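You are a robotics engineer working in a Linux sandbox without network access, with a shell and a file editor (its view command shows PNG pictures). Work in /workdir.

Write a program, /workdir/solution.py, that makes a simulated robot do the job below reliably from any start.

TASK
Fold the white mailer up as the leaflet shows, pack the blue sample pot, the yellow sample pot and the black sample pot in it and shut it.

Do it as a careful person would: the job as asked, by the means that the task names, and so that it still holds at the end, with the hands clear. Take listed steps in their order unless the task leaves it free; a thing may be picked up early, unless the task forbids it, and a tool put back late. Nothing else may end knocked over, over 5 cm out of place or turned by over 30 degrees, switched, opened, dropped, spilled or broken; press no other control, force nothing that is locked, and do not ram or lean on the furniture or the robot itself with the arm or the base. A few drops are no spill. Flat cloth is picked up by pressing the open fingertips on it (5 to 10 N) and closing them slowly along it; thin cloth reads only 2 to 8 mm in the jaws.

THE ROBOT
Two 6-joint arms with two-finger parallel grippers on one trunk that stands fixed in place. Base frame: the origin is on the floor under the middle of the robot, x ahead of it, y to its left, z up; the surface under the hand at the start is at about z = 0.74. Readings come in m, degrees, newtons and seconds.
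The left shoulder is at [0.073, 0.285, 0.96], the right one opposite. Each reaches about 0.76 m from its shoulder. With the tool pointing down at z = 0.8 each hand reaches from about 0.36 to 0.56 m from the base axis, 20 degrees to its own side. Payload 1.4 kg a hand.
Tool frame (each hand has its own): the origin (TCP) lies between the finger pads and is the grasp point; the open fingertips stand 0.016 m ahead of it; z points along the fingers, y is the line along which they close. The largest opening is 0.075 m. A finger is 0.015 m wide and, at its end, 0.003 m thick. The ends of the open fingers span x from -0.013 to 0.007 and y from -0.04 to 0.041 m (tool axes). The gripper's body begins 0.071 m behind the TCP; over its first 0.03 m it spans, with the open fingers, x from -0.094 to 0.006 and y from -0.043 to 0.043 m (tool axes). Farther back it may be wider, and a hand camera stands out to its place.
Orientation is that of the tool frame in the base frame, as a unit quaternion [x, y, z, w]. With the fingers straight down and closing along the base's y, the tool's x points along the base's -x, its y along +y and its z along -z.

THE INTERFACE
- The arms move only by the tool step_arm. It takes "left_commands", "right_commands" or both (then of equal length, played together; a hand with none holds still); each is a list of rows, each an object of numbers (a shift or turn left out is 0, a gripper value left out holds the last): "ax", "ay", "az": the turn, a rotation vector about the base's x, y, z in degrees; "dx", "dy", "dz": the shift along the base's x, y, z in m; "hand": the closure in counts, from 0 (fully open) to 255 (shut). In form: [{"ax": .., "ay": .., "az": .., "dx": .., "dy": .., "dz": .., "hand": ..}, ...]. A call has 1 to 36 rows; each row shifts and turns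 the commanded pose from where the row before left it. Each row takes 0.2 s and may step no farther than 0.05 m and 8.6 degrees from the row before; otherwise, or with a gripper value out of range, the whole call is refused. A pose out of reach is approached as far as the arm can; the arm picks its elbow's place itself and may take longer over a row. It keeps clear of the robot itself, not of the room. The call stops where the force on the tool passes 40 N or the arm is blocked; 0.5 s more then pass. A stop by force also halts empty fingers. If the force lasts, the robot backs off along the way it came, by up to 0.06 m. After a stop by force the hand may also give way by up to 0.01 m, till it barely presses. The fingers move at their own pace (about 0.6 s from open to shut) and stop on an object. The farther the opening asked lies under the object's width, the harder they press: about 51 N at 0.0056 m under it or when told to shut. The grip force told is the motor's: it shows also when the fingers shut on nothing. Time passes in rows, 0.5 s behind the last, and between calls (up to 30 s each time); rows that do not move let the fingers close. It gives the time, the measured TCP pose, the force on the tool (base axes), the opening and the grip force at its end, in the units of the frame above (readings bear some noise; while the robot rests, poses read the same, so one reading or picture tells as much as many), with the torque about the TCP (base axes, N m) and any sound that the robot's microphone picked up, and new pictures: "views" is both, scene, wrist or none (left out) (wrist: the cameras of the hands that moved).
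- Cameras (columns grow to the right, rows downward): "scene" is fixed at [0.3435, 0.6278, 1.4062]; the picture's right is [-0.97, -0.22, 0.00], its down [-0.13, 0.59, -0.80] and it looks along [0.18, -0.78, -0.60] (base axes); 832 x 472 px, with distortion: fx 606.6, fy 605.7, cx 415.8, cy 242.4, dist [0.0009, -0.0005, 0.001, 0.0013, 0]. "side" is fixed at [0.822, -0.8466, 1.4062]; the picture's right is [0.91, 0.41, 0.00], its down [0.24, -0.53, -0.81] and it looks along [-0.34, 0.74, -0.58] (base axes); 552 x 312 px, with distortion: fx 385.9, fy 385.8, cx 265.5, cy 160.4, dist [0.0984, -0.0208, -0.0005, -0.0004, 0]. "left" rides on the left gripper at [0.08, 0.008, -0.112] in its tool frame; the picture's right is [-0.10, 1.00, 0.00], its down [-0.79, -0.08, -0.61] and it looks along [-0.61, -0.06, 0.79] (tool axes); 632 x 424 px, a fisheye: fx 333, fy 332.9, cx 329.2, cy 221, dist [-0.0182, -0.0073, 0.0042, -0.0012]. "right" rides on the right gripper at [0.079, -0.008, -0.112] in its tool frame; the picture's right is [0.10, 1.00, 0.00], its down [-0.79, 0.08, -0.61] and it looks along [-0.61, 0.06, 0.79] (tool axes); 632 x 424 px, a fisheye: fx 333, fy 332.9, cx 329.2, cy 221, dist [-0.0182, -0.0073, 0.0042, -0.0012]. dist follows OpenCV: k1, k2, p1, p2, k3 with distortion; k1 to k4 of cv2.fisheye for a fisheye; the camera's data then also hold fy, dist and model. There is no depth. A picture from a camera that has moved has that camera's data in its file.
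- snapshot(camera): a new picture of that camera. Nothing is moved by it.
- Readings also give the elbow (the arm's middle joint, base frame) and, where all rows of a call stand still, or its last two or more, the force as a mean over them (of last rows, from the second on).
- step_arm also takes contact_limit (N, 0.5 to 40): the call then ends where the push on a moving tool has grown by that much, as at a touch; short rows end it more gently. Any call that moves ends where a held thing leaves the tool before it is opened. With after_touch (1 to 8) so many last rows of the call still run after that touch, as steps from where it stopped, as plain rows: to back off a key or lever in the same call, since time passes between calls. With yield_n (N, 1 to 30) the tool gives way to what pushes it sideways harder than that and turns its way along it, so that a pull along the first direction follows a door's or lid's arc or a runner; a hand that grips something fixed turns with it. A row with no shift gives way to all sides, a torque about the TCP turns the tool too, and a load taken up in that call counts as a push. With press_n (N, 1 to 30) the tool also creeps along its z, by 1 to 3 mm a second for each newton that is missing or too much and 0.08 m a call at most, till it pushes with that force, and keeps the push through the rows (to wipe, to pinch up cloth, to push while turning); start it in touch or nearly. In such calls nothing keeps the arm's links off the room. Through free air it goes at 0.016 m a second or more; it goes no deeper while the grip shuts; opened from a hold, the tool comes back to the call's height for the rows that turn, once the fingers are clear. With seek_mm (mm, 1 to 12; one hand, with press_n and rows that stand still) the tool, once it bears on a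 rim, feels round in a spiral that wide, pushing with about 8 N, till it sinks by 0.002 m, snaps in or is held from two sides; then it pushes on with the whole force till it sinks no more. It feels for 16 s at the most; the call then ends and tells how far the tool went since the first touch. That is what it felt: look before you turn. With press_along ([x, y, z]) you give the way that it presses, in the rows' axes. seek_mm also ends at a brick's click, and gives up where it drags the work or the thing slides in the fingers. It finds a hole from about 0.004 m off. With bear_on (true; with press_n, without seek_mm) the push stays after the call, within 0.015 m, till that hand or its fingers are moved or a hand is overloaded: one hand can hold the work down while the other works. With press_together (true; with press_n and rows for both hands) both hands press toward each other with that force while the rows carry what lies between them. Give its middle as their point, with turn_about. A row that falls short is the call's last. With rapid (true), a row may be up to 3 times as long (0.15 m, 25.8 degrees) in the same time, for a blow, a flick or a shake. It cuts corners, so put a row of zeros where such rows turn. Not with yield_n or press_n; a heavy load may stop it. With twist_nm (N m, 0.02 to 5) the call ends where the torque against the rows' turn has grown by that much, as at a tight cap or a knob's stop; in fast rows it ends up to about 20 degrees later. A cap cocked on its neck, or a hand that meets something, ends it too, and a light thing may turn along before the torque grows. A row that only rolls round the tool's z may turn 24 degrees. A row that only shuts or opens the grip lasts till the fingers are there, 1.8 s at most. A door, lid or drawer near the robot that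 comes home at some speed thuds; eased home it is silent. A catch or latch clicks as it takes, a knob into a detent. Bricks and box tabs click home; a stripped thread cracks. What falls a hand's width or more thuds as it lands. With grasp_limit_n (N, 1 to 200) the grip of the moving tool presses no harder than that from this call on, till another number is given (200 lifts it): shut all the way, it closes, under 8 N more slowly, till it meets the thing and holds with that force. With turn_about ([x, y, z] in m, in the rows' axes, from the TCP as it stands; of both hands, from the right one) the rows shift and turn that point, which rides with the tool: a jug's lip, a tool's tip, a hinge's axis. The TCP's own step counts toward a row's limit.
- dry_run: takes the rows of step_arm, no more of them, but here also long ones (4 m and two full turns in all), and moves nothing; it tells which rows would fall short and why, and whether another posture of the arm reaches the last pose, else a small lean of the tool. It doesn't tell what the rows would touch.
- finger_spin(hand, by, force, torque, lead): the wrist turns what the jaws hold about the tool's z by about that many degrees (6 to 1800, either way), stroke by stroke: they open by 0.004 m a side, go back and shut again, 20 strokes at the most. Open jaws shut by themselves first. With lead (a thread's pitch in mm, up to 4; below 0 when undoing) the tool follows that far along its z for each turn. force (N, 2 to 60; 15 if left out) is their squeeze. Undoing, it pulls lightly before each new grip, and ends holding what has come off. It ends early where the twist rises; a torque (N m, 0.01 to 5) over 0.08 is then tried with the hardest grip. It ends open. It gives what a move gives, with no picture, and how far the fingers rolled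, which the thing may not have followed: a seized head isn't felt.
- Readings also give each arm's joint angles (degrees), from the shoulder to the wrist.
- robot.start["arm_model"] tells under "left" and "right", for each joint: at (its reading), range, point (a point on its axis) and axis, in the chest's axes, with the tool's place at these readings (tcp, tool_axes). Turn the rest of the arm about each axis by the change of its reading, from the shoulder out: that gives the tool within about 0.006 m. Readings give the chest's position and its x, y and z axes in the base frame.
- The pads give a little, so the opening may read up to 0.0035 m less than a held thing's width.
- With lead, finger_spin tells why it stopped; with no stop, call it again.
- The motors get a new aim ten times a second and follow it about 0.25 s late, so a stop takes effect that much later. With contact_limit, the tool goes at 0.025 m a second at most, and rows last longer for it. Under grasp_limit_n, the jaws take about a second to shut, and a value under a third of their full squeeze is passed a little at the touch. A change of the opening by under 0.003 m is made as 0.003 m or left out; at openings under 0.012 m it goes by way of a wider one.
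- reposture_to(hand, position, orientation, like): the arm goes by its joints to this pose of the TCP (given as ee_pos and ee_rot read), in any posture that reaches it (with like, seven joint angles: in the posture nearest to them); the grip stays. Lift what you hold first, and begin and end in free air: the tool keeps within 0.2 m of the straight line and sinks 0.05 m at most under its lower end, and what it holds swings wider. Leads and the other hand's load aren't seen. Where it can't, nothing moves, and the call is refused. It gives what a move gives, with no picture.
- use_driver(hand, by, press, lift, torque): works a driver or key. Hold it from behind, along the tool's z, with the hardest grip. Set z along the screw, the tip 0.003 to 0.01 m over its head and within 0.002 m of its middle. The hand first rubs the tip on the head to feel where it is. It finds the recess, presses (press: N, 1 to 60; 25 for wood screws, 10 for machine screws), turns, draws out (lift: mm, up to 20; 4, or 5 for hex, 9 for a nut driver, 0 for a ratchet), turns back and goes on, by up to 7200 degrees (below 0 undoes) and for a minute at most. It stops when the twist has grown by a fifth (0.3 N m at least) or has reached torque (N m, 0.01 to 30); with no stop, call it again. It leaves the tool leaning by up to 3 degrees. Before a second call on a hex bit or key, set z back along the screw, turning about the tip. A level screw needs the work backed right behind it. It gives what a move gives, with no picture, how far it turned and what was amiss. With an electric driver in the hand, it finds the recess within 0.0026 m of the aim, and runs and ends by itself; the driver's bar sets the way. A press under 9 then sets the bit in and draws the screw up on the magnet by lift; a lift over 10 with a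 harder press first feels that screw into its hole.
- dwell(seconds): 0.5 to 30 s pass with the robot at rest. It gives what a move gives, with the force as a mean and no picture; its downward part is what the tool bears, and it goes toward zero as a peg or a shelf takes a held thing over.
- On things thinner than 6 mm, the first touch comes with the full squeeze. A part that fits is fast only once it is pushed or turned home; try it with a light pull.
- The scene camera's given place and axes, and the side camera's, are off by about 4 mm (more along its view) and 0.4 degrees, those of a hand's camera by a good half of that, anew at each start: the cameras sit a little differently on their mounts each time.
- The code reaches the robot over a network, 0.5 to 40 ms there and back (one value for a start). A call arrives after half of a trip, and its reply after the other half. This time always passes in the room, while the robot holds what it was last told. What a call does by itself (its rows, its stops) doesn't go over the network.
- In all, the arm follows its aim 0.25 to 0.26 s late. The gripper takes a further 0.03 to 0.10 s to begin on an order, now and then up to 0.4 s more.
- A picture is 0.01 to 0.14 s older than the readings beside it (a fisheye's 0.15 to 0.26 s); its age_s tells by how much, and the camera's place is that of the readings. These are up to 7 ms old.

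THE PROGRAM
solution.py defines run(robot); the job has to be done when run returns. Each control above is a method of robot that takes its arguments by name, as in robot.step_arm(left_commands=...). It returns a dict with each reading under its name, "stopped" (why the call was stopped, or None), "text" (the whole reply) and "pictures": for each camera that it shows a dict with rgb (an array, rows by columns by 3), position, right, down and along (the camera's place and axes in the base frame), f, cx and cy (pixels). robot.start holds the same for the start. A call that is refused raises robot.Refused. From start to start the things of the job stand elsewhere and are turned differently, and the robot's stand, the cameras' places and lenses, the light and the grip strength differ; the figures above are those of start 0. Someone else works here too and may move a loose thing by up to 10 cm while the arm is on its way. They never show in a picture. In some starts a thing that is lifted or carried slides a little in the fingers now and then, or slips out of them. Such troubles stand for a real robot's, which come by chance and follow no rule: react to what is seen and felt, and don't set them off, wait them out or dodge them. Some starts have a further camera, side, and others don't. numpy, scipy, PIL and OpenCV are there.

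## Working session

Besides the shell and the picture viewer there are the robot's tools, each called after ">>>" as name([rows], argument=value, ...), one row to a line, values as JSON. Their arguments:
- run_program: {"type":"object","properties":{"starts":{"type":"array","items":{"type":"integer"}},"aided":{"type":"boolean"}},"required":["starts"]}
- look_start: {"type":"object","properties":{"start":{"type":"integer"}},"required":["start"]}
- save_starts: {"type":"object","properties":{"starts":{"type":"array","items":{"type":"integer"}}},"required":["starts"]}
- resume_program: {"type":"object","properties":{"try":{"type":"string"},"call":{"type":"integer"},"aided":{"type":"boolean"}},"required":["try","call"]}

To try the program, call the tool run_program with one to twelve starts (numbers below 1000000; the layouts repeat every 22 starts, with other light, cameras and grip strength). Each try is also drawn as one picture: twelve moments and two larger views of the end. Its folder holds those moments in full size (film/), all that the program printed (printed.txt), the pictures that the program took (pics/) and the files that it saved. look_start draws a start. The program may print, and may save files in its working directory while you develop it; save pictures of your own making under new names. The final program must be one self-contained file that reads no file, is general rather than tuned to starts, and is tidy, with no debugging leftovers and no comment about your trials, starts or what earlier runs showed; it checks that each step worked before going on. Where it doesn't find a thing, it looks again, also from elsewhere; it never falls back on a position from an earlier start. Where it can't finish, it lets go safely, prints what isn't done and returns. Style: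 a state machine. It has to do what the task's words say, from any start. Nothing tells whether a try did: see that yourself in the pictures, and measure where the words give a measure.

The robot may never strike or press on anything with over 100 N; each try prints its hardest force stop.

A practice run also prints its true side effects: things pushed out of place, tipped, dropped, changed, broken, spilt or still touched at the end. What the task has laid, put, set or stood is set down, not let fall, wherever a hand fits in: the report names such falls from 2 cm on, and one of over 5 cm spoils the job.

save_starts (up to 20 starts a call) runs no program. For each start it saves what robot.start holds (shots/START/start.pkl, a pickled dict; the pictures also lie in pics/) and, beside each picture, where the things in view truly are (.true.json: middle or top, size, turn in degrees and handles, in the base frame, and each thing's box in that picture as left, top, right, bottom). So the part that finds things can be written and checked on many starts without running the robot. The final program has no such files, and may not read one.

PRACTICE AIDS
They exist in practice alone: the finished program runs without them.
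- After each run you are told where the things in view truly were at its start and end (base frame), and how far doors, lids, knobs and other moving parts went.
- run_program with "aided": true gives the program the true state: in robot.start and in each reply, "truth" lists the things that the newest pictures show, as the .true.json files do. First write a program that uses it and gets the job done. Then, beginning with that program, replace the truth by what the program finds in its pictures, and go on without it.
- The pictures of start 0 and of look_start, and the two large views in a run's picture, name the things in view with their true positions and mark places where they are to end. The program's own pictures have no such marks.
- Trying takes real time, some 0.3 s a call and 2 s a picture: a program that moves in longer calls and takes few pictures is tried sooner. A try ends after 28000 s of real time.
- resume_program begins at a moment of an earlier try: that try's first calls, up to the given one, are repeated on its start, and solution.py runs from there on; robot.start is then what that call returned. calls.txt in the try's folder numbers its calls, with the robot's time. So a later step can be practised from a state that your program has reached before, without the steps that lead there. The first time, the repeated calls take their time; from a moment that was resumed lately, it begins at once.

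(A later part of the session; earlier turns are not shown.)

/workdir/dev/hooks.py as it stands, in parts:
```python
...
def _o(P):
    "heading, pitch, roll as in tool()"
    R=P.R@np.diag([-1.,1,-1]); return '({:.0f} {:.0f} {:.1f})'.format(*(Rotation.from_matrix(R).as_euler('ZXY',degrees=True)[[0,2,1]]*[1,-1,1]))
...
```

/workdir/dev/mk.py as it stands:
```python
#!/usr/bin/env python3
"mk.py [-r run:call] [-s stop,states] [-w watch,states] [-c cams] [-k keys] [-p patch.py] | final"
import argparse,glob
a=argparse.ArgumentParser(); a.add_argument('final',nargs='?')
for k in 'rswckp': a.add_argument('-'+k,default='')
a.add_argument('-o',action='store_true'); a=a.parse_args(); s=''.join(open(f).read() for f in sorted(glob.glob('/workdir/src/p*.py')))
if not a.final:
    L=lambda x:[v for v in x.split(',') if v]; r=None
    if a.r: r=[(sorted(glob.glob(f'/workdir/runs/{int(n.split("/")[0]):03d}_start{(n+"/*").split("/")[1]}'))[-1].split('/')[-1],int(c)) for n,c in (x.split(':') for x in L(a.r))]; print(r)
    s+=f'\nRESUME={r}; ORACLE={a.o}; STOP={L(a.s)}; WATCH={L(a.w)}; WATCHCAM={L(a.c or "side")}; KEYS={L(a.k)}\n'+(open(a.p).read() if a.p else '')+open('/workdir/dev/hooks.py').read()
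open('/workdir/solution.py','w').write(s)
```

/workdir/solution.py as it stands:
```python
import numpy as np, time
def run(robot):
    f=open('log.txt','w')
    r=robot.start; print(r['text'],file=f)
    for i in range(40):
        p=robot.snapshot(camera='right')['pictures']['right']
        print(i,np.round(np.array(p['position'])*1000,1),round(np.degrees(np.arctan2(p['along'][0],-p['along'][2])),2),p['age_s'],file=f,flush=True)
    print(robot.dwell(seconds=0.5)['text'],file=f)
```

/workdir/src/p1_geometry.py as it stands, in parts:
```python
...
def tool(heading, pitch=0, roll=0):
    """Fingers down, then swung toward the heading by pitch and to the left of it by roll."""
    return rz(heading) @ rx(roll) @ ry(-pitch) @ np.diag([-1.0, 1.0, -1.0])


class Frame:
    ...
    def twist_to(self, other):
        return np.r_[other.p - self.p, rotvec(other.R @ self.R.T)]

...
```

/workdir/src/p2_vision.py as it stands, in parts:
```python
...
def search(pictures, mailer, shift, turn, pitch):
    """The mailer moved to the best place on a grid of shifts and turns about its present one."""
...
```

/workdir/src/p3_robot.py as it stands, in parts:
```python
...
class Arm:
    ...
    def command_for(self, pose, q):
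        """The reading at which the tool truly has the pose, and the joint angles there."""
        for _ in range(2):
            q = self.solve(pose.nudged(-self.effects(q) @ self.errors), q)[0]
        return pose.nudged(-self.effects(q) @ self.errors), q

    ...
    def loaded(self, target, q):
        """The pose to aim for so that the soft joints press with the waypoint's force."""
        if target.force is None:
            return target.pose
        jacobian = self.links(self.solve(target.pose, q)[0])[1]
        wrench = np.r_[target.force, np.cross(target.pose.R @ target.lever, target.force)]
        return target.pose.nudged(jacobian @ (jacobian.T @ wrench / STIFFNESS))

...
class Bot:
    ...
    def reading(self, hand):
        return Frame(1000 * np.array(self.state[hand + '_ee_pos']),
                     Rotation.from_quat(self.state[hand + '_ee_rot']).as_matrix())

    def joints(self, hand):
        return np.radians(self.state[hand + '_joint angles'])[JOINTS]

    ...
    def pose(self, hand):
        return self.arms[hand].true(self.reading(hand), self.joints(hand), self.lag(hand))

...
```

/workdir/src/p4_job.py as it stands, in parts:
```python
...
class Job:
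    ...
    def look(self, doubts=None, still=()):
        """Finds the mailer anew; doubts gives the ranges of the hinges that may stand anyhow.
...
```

View /workdir/runs/092_start61/film.png

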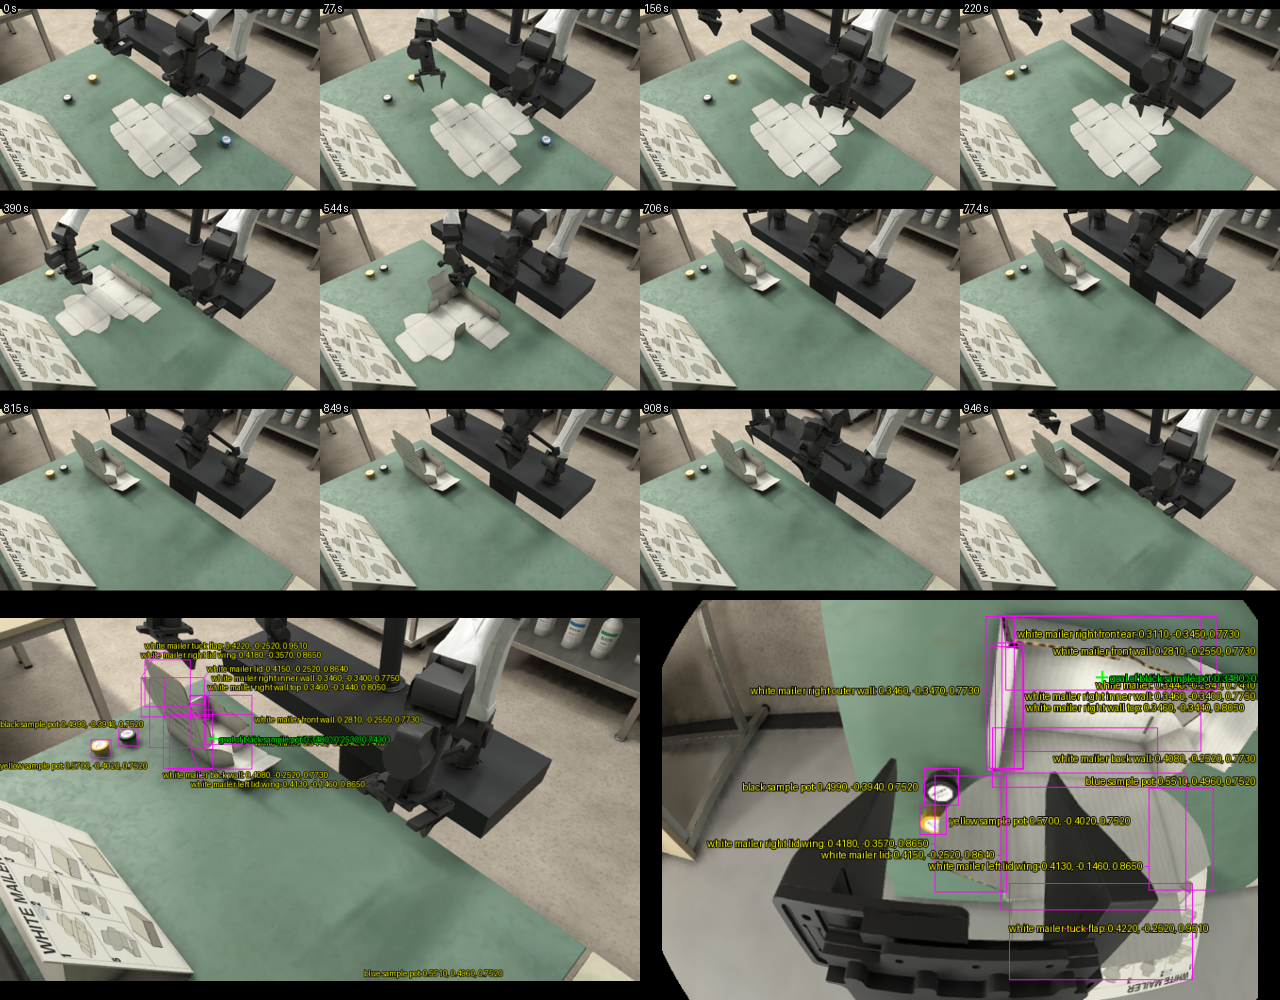

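```bash
cd /workdir; grep -n "would meet the other" runs/085_start10/log.txt | cut -c1-250; cat > dev/pb.py <<'E'
def _rs(s):
    b=s.bot; s.look({'right outer wall':(20,90)}); box=s.box
    print('aim',box.inv()@b.aim('left')@TIP,_o(box.inv()@b.aim('left')),'pose',box.inv()@b.pose('left')@TIP,_o(box.inv()@b.pose('left')))
    for h in HANDS: print(h,b.reading(h).twist_to(b.pose(h))*[1,1,1,57,57,57])
    def cmd(h,W,n=None):
        a=b.arms[h]; q=b.joints(h); return a.command_for(a.loaded(W,q),q)[0]
    def row(a,c):
        t=a.twist_to(c); return dict(zip(('dx','dy','dz','ax','ay','az'),np.r_[t[:3]/1000,np.degrees(t[3:])].tolist()))
    for name,W in [('now',None)]+[(f'h{hd} p{p} r{r} f{f}',way(box,(40,86,30),tool(hd,p,r),push=(0,0,-f))) for hd,p,r,f in ((0,43,0,10),(0,43,0,0),(-8,43,0,10),(-15,43,0,10),(0,43,-8,10),(0,35,0,10),(0,50,0,10))]:
      out=[]
      for z,pitch,press,hd in ((18,20,0,0),(8,20,16,0),(8,13,16,0),(60,20,0,0),(110,20,0,0),(18,20,0,8)):
        L=b.commands['left']; Lc=L if W is None else cmd('left',W)
        R=[b.commands['right']]+[cmd('right',way(box,(-24,y,z),tool(hd,pitch),push=(0,0,-press))) for y in [-170]+list(range(-140,-9,5))]
        rr=[row(R[0],R[0])]+[row(u,v) for u,v in zip(R,R[1:])]; ll=[row(L,Lc)]+[row(L,L)]*(len(rr)-1)
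        t=b.robot.dry_run(left_commands=ll,right_commands=rr)['text']
        m=re.search(r'row (\d+)[^;]*other arm',t)
        if name=='now' and z==18 and hd==0: print(t[:600])
        out.append((-140+5*(int(m[1])-3)) if m else t[:60])
      print(name,out)
    raise KeyboardInterrupt
Job.roll_side=_rs
E
python3 dev/mk.py -r 92/61:376 -p dev/pb.py
```

```text
395:   #440 l(-28 99 35) o(-0 19 2.8) e(-0 12 34) F(-1 -0 -0) w40.0 ! left hand SHORT: row 1 (row 1: the arm would meet the other arm; short by 0.005 m and 1.0 degrees)
397:   #442 l(-31 98 34) o(-1 19 3.0) e(-6 10 15) F(0 1 0) w30.0 ! left hand SHORT: row 1 (row 1: the arm would meet the other arm; short by 0.004 m and 0.0 degrees)
402:   #445 l(-27 91 34) o(0 20 1.1) e(28 -36 52) F(-0 1 1) w2.6 ! left hand SHORT: row 2 (row 2: the arm would meet the other arm; short by 0.003 m and 0.0 degrees)
407:   #450 l(-23 91 31) o(-0 20 0.2) e(34 -40 57) F(-0 -1 4) w2.2 ! left hand SHORT: row 3 (row 3: the arm would meet the other arm; short by 0.004 m and 1.0 degrees)
412:   #455 l(-21 92 32) o(0 20 -0.0) e(39 -44 61) F(-0 -1 3) w2.2 ! left hand SHORT: row 3 (row 3: the arm would meet the other arm; short by 0.004 m and 1.0 degrees)
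418:   #461 l(-13 96 56) o(1 21 1.2) e(31 -21 25) F(3 0 7) w0.0 ! left hand SHORT: row 12 (row 12: the arm would meet the other arm; short by 0.004 m and 1.0 degrees)
443:   #484 l(-27 93 60) o(0 19 1.4) e(2 -5 27) F(-1 3 1) w59.9 ! left hand SHORT: row 12 (row 12: the arm would meet the other arm; short by 0.006 m and 1.0 degrees) the left forearm leant on something, up to 5 N
445:   #486 l(-25 93 59) o(0 19 1.1) e(3 7 59) F(-1 2 2) w40.0 ! left hand SHORT: row 3 (row 3: the arm would meet the other arm; short by 0.005 m and 0.0 degrees) the left forearm leant on something, up to 7 N
447:   #488 l(-23 89 56) o(0 20 -0.1) e(1 2 39) F(-1 3 2) w30.0 ! left hand SHORT: row 3 (row 3: the arm would meet the other arm; short by 0.005 m and 0.0 degrees) the left forearm leant on something, up to 9 N
451:   #491 l(-22 90 56) o(0 20 -0.1) e(29 -35 54) F(1 -2 4) w2.2 ! left hand SHORT: row 4 (row 4: the arm would meet the other arm; short by 0.004 m and 1.0 degrees)
454:   #494 l(-22 89 49) o(-0 20 -0.5) e(1 -0 21) F(-0 0 1) w14.1 ! left hand SHORT: row 4 (row 4: the arm would meet the other arm; short by 0.017 m and 0.0 degrees)
457:   #497 l(-21 89 49) o(0 21 -0.4) e(33 -40 59) F(0 -0 2) w2.2 ! left hand SHORT: row 3 (row 3: the arm would meet the other arm; short by 0.003 m and 1.0 degrees)
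460:   #500 l(-23 88 49) o(0 20 -0.5) e(1 -1 21) F(-0 0 1) w14.1 ! left hand SHORT: row 3 (row 3: the arm would meet the other arm; short by 0.018 m and 0.0 degrees)
463:   #503 l(-21 89 49) o(0 21 -0.4) e(35 -44 64) F(0 2 1) w1.9 ! left hand SHORT: row 2 (row 2: the arm would meet the other arm; short by 0.004 m and 1.0 degrees)
466:   #506 l(-23 89 49) o(0 20 -0.2) e(1 1 21) F(0 1 0) w14.1 ! left hand SHORT: row 3 (row 3: the arm would meet the other arm; short by 0.02 m and 0.0 degrees) the left forearm leant on something, up to 4 N
470:   #510 l(-24 90 62) o(0 20 0.4) e(19 -24 33) F(1 -1 3) w0.0 ! left hand SHORT: row 7 (row 7: the arm would meet the other arm; short by 0.004 m and 1.0 degrees) the left forearm leant on something, up to 5 N
[('092_start61', 376)]
```

>>> resume_program(try="092_start61", call=376, aided=true)

```text
start 61: the program ran to its end; ended at 632 s after 51 calls; force stops 0; side effects: sample box left back ear is still touched; picture: runs/097_start61/film.png
truly, at the start (base frame, m): white mailer middle [0.447, 0.221, 0.741], turned 85.0 degrees; blue sample pot middle [0.26, 0.443, 0.752], turned 153.0 degrees; white mailer inside top [0.443, 0.222, 0.743], turned 85.0 degrees; yellow sample pot middle [0.435, -0.225, 0.752], turned -123.0 degrees; black sample pot middle [0.592, -0.187, 0.752], turned 147.0 degrees; white mailer lid middle [0.263, 0.236, 0.741], turned to -0.0 degrees (shut 90.0, open 0.0); white mailer back wall middle [0.354, 0.229, 0.741], turned to -0.0 degrees (shut 90.0, open 0.0); white mailer right lid wing middle [0.27, 0.341, 0.741], turned to 0.0 degrees (shut 90.0, open 0.0); white mailer right back ear middle [0.365, 0.346, 0.741], turned to 0.0 degrees (shut 90.0, open 0.0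); white mailer tuck flap middle [0.176, 0.243, 0.741], turned to -0.0 degrees (shut 90.0, open 0.0); white mailer left inner wall middle [0.431, 0.028, 0.741], turned to 0.0 degrees (shut 90.0, open 0.0); white mailer left lid wing middle [0.253, 0.131, 0.741], turned to 0.0 degrees (shut 90.0, open 0.0); white mailer left back ear middle [0.346, 0.112, 0.741], turned to 0.0 degrees (shut 90.0, open 0.0); white mailer left wall top middle [0.434, 0.062, 0.741], turned to 0.0 degrees (shut 90.0, open 0.0); white mailer right outer wall middle [0.457, 0.346, 0.741], turned to 0.0 degrees (shut 90.0, open 0.0); white mailer left outer wall middle [0.437, 0.097, 0.741], turned to 0.0 degrees (shut 90.0, open 0.0)
truly, at the end (base frame, m): white mailer middle [0.384, 0.009, 0.742], turned -99.0 degrees; blue sample pot middle [0.551, 0.496, 0.752], turned 106.0 degrees; white mailer inside top [0.388, 0.008, 0.743], turned -99.0 degrees; yellow sample pot middle [0.57, -0.402, 0.752], turned -144.0 degrees; black sample pot middle [0.499, -0.394, 0.752], turned 128.0 degrees; white mailer left back ear middle [0.432, 0.087, 0.772], turned to 99.9 degrees (shut 90.0, open 0.0); white mailer left outer wall middle [0.403, 0.123, 0.764], turned to 45.2 degrees (shut 90.0, open 0.0); white mailer left front ear middle [0.364, 0.104, 0.773], turned to 88.5 degrees (shut 90.0, open 0.0); white mailer left wall top middle [0.407, 0.146, 0.789], turned to 15.2 degrees (shut 90.0, open 0.0); white mailer left inner wall middle [0.41, 0.162, 0.819], turned to 1.2 degrees (shut 90.0, open 0.0); white mailer left lid wing middle [0.463, 0.102, 0.865], turned to 1.3 degrees (shut 90.0, open 0.0); white mailer back wall middle [0.445, -0.002, 0.773], turned to 89.4 degrees (shut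 90.0, open 0.0); white mailer front wall middle [0.322, 0.019, 0.773], turned to 87.5 degrees (shut 90.0, open 0.0); white mailer lid middle [0.446, -0.002, 0.864], turned to 0.0 degrees (shut 90.0, open 0.0); white mailer right inner wall middle [0.358, -0.147, 0.817], turned to 0.2 degrees (shut 90.0, open 0.0); white mailer right lid wing middle [0.428, -0.106, 0.865], turned to 1.4 degrees (shut 90.0, open 0.0)
truly, parts that move: white mailer lid turns from 90 (shut) to 0 (open) degrees: -0 at the start, -0 to 0.3 on the way, 0 at the end; white mailer back wall turns from 90 (shut) to 0 (open) degrees: -0 at the start, -0.4 to 89.4 on the way, 89.4 at the end; white mailer right lid wing turns from 90 (shut) to 0 (open) degrees: 0 at the start, 0 to 1.4 on the way, 1.4 at the end; white mailer right back ear turns from 90 (shut) to 0 (open) degrees: 0 at the start, 0 to 153.1 on the way, 89.3 at the end; white mailer tuck flap turns from 90 (shut) to 0 (open) degrees: -0 at the start, -0 to 0.3 on the way, 0.2 at the end; white mailer left inner wall turns from 90 (shut) to 0 (open) degrees: 0 at the start, 0 to 13 on the way, 1.2 at the end; white mailer left lid wing turns from 90 (shut) to 0 (open) degrees: 0 at the start, 0 to 1.3 on the way, 1.3 at the end; white mailer left back ear turns from 90 (shut) to 0 (open) degrees: 0 at the start, 0 to 153.9 on the way, 99.9 at the end
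h0 p50 r0 f10 [-40, 'right hand would fall short: row 2, 3, 4, 5, 6, 7, 8, 9, 10,', -45, -25, -40, -35] #427 t=624 real=39 end
```

```bash
cd /workdir; cat runs/097_start61/log.txt | cut -c1-700
```

```text
resume ('092_start61', 376) 0.0
#376 t=0 real=0 == roll_side right
   #377 r(-88 -150 189) o(60 28 0.3) e(-3 -2 -1) F(-1 0 -0) w75.0
  #379 look (388 13 -8) moved(-4 13 -8) sup 0.74 err[1.2 2.5 0. ] lbe 91/100 rfe 86/0 rbe 92/0 row 42/0 rwt 21/0
aim [-25.6  97.6 -16.3] (7 32 5.1) pose [27.3 84.3 31.3] (9 43 0.1)
left [ 6.1 14.4 -6.7 -1.9  1.6  2.6]
right [11.8 -1.5 -6.2 -3.2  1.8  3.4]
right hand would fall short: row 16, 17, 18, 19, 20, 21, 22, 23, 24, 25, 26, 27, 28, 29 (row 16: the arm would meet the other arm; short by 0.004 m and 0.0 degrees; no clear posture reaches the last pose from here; it does with the tool turned by [6.0, 29.0, 3.0] degrees about the base axes)
now [-75, 'right hand would fall short: row 2, 3, 4, 5, 6, 7, 8, 9, 10,', -70, -45, -65, -65]
h0 p43 r0 f10 [-60, 'right hand would fall short: row 2, 3, 4, 5, 6, 7, 8, 9, 10,', -45, -25, -40, -55]
h0 p43 r0 f0 [-50, 'right hand would fall short: row 2, 3, 4, 5, 6, 7, 8, 9, 10,', -35, -55, -30, -50]
h-8 p43 r0 f10 [-40, 'right hand would fall short: row 2, 3, 4, 5, 6, 7, 8, 9, 10,', -30, -10, -25, -40]
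h-15 p43 r0 f10 [-25, 'right hand would fall short: row 2, 3, 4, 5, 6, 7, 8, 9, 10,', -15, 'every row is in reach', -10, -25]
h0 p43 r-8 f10 [-30, 'right hand would fall short: row 2, 3, 4, 5, 6, 7, 8, 9, 10,', -20, 'every row is in reach', -15, -25]
h0 p35 r0 f10 [-45, 'right hand would fall short: row 2, 3, 4, 5, 6, 7, 8, 9, 10,', -35, -30, -40, -40]
h0 p50 r0 f10 [-40, 'right hand would fall short: row 2, 3, 4, 5, 6, 7, 8, 9, 10,', -45, -25, -40, -35]
#427 t=624 real=39 end
```

```bash
cd /workdir; wc -l src/*.py; cat src/p3_robot.py
```

```text
  249 src/p1_geometry.py
  264 src/p2_vision.py
  320 src/p3_robot.py
  956 src/p4_job.py
 1789 total
# ---------------------------------------------------------------- the robot

JOINTS = [0, 1, 3, 4, 5, 6]
STIFFNESS = np.array([75e3, 75e3, 75e3, 11e3, 11e3, 10e3])  # of the joints, N mm per radian

Way = namedtuple('Way', 'pose jaws step force lever', defaults=(None,) * 5)


class Setback(Exception):
    """A step went wrong in a way that letting go and trying again may mend."""


def way(frame, point, axes, jaws=None, push=None, step=None, lever=TIP):
    """The tool's point lever at a point of the frame, pressing with push; jaws is the opening."""
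    axes = frame.R @ axes
    force = None if push is None else frame.R @ push
    return Way(Frame(frame @ point - axes @ lever, axes), jaws, step, force, lever)


def jaws(opening):
    return Way(jaws=opening)


PAUSE = Way()
Row = namedtuple('Row', 'command jaws way')


def between(start, end, step, turn):
    """Evenly spaced poses after start up to end, at most step and turn apart."""
    twist = start.twist_to(end)
    count = int(np.ceil(max(np.linalg.norm(twist[:3]) / step,
                            np.degrees(np.linalg.norm(twist[3:])) / turn, 0.5) - 1e-3))
    return [start.nudged(twist * k / count) for k in range(1, count + 1)]


def remaining(ways, first):
    """The waypoints from that one on, the first of them with the pose and opening then due."""
    if first == len(ways):
        return []
    due = ways[0]
    for target in ways[1:first + 1]:
        due = (target if target.pose else due)._replace(
            jaws=due.jaws if target.jaws is None else target.jaws)
    return [due, *ways[first + 1:]]


class Arm:
    """An arm's kinematics, with a learnt linear model of how far the tool is off its readings."""
    SPREAD = np.r_[[0.025] * 6, [10] * 3, [0.015] * 3, [0.001] * 3, [0.003] * 6, [0.25] * 6,
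                   [1] * 12, [2.5] * 3, [0.004] * 3]
    NOISE = np.diag([0.8] * 3 + [0.002] * 3) ** 2

    def __init__(self, start, hand):
        model = start['arm_model'][hand]
        chest = np.array(start['chest position'])
        self.zero = np.radians(model['at'])[JOINTS]
        self.low, self.high = np.radians(model['range'])[JOINTS].T
        self.points = 1000 * (chest + model['point'])[JOINTS]
        self.axes = unit(np.array(model['axis'])[JOINTS])
        self.tool = Frame(1000 * (chest + model['tcp']),
                          Rotation.from_matrix(np.transpose(model['tool_axes'])).as_matrix())
        self.forget()

    def forget(self):
        self.errors = np.zeros(len(self.SPREAD))
        self.covariance = np.diag(self.SPREAD ** 2)

    def links(self, q):
        """The tool's pose, its Jacobian, and each joint's place and link frame."""
        link, places, links = Frame(), [], []
        for point, axis, angle in zip(self.points, self.axes, q - self.zero):
            places.append(link @ point)
            turn = rot(axis * angle)
            link = link @ Frame(point - turn @ point, turn)
            links.append(link)
        pose = link @ self.tool
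        axes = np.array([link.R @ axis for link, axis in zip(links, self.axes)])
        return pose, np.vstack([np.cross(axes, pose.p - places).T, axes.T]), places, links

    def solve(self, pose, q=None):
        """Joint angles for a pose, and the degrees left to their limits (below 0: out of reach)."""
        q = self.zero if q is None else q
        weights = np.array([1, 1, 1, 200, 200, 200])
        for _ in range(50):
            now, jacobian = self.links(q)[:2]
            error, jacobian = weights * now.twist_to(pose), weights[:, None] * jacobian
            if np.linalg.norm(error) < 0.05:
                return q, np.degrees(np.minimum(q - self.low, self.high - q).min())
            step = np.linalg.solve(jacobian.T @ jacobian + 100 * np.eye(6), jacobian.T @ error)
            q = np.clip(q + step / max(1, abs(step).max() / 0.4), self.low - 0.2, self.high + 0.2)
        return q, -90

    def effects(self, q, lag=np.zeros(6), camera=False):
        """The twist of the tool (or of its camera) per unit of each error in the model."""
        pose, jacobian, places, links = self.links(q)
        masses = [(1, 1.4, (places[1] + places[2]) / 2), (2, 1.0, (places[2] + places[3]) / 2),
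                  (3, 0.8, places[4]), (5, 0.8, pose @ (-30, 0, -100))]
        torques = np.array([
            sum(jacobian[3:, j] @ np.cross(centre - places[j], [0, 0, -0.0098 * mass])
                for link, mass, centre in masses if j <= link) for j in range(6)])

        def shifts(axes):
            return np.vstack([axes, np.zeros((3, 3))])

        def turns(centre, axes):
            return np.vstack([np.cross(axes.T, pose.p - centre).T, axes])

        sag, play = jacobian * torques, jacobian * np.tanh(torques / 0.05)
        return np.hstack([jacobian, shifts(np.eye(3)), turns(places[0], np.eye(3)),
                          sag[:, 1:4] * [1, 1, 3], sag[:, 3:], play[:, 3:], jacobian * lag,
                          *[shifts(link.R) for link in links[:4]], camera * shifts(pose.R),
                          camera * turns(pose @ (80, 0, -112), pose.R)])

    def true(self, reading, q, lag=np.zeros(6)):
        return reading.nudged(self.effects(q, lag) @ self.errors)

    def command_for(self, pose, q):
        """The reading at which the tool truly has the pose, and the joint angles there."""
        for _ in range(2):
            q = self.solve(pose.nudged(-self.effects(q) @ self.errors), q)[0]
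        return pose.nudged(-self.effects(q) @ self.errors), q

    def spared(self, pose, q):
        """The pose, tilted about the fingertips as far as the wrist's range demands."""
        excess = q - np.clip(q, self.low + 0.05, self.high - 0.05)
        wrist = [joint for joint in (3, 4) if excess[joint]]
        if not wrist:
            return pose
        tilts = np.vstack([np.cross(np.eye(3), -pose.R @ TIP).T, np.eye(3)])
        gains = np.linalg.lstsq(self.links(q)[1], tilts, rcond=None)[0]
        tilt = np.linalg.lstsq(gains[wrist], -excess[wrist], rcond=None)[0]
        return pose.nudged(np.r_[0, 0, 0, np.clip(tilt, -0.15, 0.15)], pose @ TIP)

    def loaded(self, target, q):
        """The pose to aim for so that the soft joints press with the waypoint's force."""
        if target.force is None:
            return target.pose
        jacobian = self.links(self.solve(target.pose, q)[0])[1]
        wrench = np.r_[target.force, np.cross(target.pose.R @ target.lever, target.force)]
        return target.pose.nudged(jacobian @ (jacobian.T @ wrench / STIFFNESS))

    def learn(self, effects, correction, remaining):
        """Takes in a camera's measured correction, and the covariance that remains of it."""
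        spread = effects @ self.covariance @ effects.T + self.NOISE
        gain = self.covariance @ effects.T @ np.linalg.inv(spread)
        self.errors = self.errors + gain @ correction
        self.covariance = self.covariance - gain @ (spread - remaining) @ gain.T


class Bot:
    """Moves the hands through true poses and takes pictures."""
    HAND_SHAPE = [((-8, 0, -8), 25), ((-30, 0, -45), 50), ((-42, 0, -100), 62),
                  ((-42, 0, -170), 55), ((85, 0, -120), 22)]

    def __init__(self, robot):
        self.robot = robot
        self.state = robot.start
        self.arms = {hand: Arm(robot.start, hand) for hand in HANDS}
        self.commands = {hand: self.reading(hand) for hand in HANDS}
        self.adrift = set()  # hands whose commanded pose is unknown, as a row fell short
        self.clicks = 0

    def reading(self, hand):
        return Frame(1000 * np.array(self.state[hand + '_ee_pos']),
                     Rotation.from_quat(self.state[hand + '_ee_rot']).as_matrix())

    def joints(self, hand):
        return np.radians(self.state[hand + '_joint angles'])[JOINTS]

    def width(self, hand):
        return 1000 * self.state[hand + '_gripper_width']

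    def lag(self, hand):
        """How far each joint trails its command."""
        arm, q = self.arms[hand], self.joints(hand)
        lag = arm.solve(self.commands[hand], q)[0] - arm.solve(self.reading(hand), q)[0]
        return np.clip(lag, -0.012, 0.012)

    def pose(self, hand):
        return self.arms[hand].true(self.reading(hand), self.joints(hand), self.lag(hand))

    def aim(self, hand):
        arm, command = self.arms[hand], self.commands[hand]
        return arm.true(command, arm.solve(command, self.joints(hand))[0])

    def reaches(self, hand, target):
        """Whether a hand can take the pose, with its camera clear of the robot's chest."""
        arm = self.arms[hand]
        command, q = arm.command_for(target.pose, self.joints(hand))
        return (command @ (89, 0, -121))[0] > 180 and arm.solve(command, q)[1] > 6

    def rows(self, hand, ways, step, turn):
        """The rows that lead through the waypoints, by at most step and turn each."""
        arm, command, q = self.arms[hand], self.commands[hand], self.joints(hand)
        pose, rows = self.aim(hand), []
        for number, target in enumerate(ways):
            end = pose if target.pose is None else arm.loaded(target, q)
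            for part in between(pose, end, target.step or step, turn):
                goal, q = arm.command_for(part, q)
                for command in between(command, arm.spared(goal, q), 49, 8.55):
                    rows.append(Row(command, target.jaws, number))
            pose = end
        return rows

    def send(self, rows, squeeze):
        arguments = {} if squeeze is None else {'grasp_limit_n': squeeze}
        for hand in rows:
            arguments[hand + '_commands'] = commands = []
            for row in rows[hand]:
                twist = self.commands[hand].twist_to(row.command)
                values = np.r_[twist[:3] / 1000, np.degrees(twist[3:])]
                commands.append(dict(zip(('dx', 'dy', 'dz', 'ax', 'ay', 'az'), values.tolist())))
                if row.jaws is not None:
                    commands[-1]['hand'] = int(255 * (1 - min(row.jaws, OPEN) / OPEN))
                self.commands[hand] = row.command
        self.state = self.robot.step_arm(**arguments)
        heard = re.findall(r'^heard.*', self.state['text'], re.M)
        self.clicks += sum(line.count('click') for line in heard)

    def anchor(self, hand):
        """Sets a hand's commanded pose to where it is."""
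        reading = self.reading(hand)
        try:
            self.state = self.robot.reposture_to(
                hand=hand, position=list(self.state[hand + '_ee_pos']),
                orientation=list(self.state[hand + '_ee_rot']),
                like=list(self.state[hand + '_joint angles']))
        except self.robot.Refused:
            return
        self.commands[hand] = reading
        self.adrift.discard(hand)

    def play(self, rows, squeeze):
        """Plays rows in step for the hands. Gives the row in which they were cut short, if any."""
        count = max(map(len, rows.values()))
        for path in rows.values():
            path += path[-1:] * (count - len(path))
        for first in range(0, count, 36):
            self.send({hand: path[first:first + 36] for hand, path in rows.items()}, squeeze)
            text = self.state['text']
            if self.state['stopped']:
                self.commands = {hand: self.reading(hand) for hand in HANDS}
                self.adrift.clear()
                row = re.search(r'stopped in row (\d+)', text)
                return min(first + (int(row[1]) if row else 36), count) - 1
            short = dict(re.findall(r'(left|right) hand out of reach.*?row (\d+)', text))
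            if short:
                row = first + min(map(int, short.values())) - 1
                self.commands |= {hand: path[row].command for hand, path in rows.items()}
                self.adrift |= short.keys()
                return row
        return None

    def both(self, ways, step=30, turn=7.5, squeeze=None):
        """Moves each hand through its waypoints, leaving out those that it can't reach."""
        for _ in range(6):
            for hand in self.adrift & ways.keys():
                self.anchor(hand)
            resting = {hand: [Way(self.aim(hand))] for hand in HANDS if hand not in ways}
            rows = {hand: self.rows(hand, ways[hand], step, turn) for hand in ways}
            row, stopped = self.play(rows, squeeze), self.state['stopped']
            if row is None:
                return
            if stopped and 'left the tool' not in self.state['text']:
                raise Setback(stopped)
            # A flap that moves in the fingers ends the call too: go on from where it stopped.
            ways = {hand: remaining(ways[hand], path[row].way + (hand in self.adrift))
                    for hand, path in rows.items()} | (resting if stopped else {})
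            ways = {hand: rest for hand, rest in ways.items() if rest}
            if not ways:
                return
        raise Setback('the hands are kept from their way')

    def move(self, hand, *ways, **options):
        self.both({hand: ways}, **options)

    def grip(self, hand, squeeze):
        """Shuts the jaws with that force and gives the opening that is left."""
        self.move(hand, jaws(0), squeeze=squeeze)
        return self.width(hand)

    def make_up(self, hand, target):
        """Aims past a waypoint by as much as friction has kept the hand from it."""
        for _ in range(2):
            miss = target.pose.p - self.pose(hand).p
            if np.linalg.norm(miss) > 4:
                self.move(hand, Way(Frame(miss) @ self.aim(hand)), PAUSE, step=6)

    def relax(self, hand):
        """Stops a hand pressing."""
        self.move(hand, Way(self.pose(hand)))

    def wait(self, seconds):
        self.state = self.robot.dwell(seconds=seconds)

    def spheres(self, hand):
        """Spheres that roughly fill a hand and its arm."""
        pose = self.pose(hand)
        places = self.arms[hand].links(self.joints(hand))[2]
        joints = [pose @ (-42, 0, -200), places[3], places[2] + [0, 0, 30], places[1]]
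        return [(pose @ centre, radius) for centre, radius in self.HAND_SHAPE] + [
            (a + (b - a) * share, 55) for a, b in zip(joints, joints[1:])
            for share in (0.25, 0.5, 0.75, 1)]

    def camera_effects(self, hand):
        return self.arms[hand].effects(self.joints(hand), self.lag(hand), camera=True)

    def picture(self, camera):
        data = self.robot.snapshot(camera=camera)['pictures'][camera]
        axes = Rotation.from_matrix(np.transpose([data['right'], data['down'], data['along']]))
        pose = Frame(1000 * np.array(data['position']), axes.as_matrix())
        obstacles = [sphere for hand in HANDS if hand != camera for sphere in self.spheres(hand)]
        if camera not in HANDS:
            return Picture(data, pose, pose.p, np.diag([6] * 3 + [0.008] * 3) ** 2, obstacles)
        arm, effects, tcp = self.arms[camera], self.camera_effects(camera), self.reading(camera).p
        twist = effects @ arm.errors
        spread = effects @ arm.covariance @ effects.T + arm.NOISE
        return Picture(data, pose.nudged(twist, tcp), tcp + twist[:3], spread, obstacles)
```

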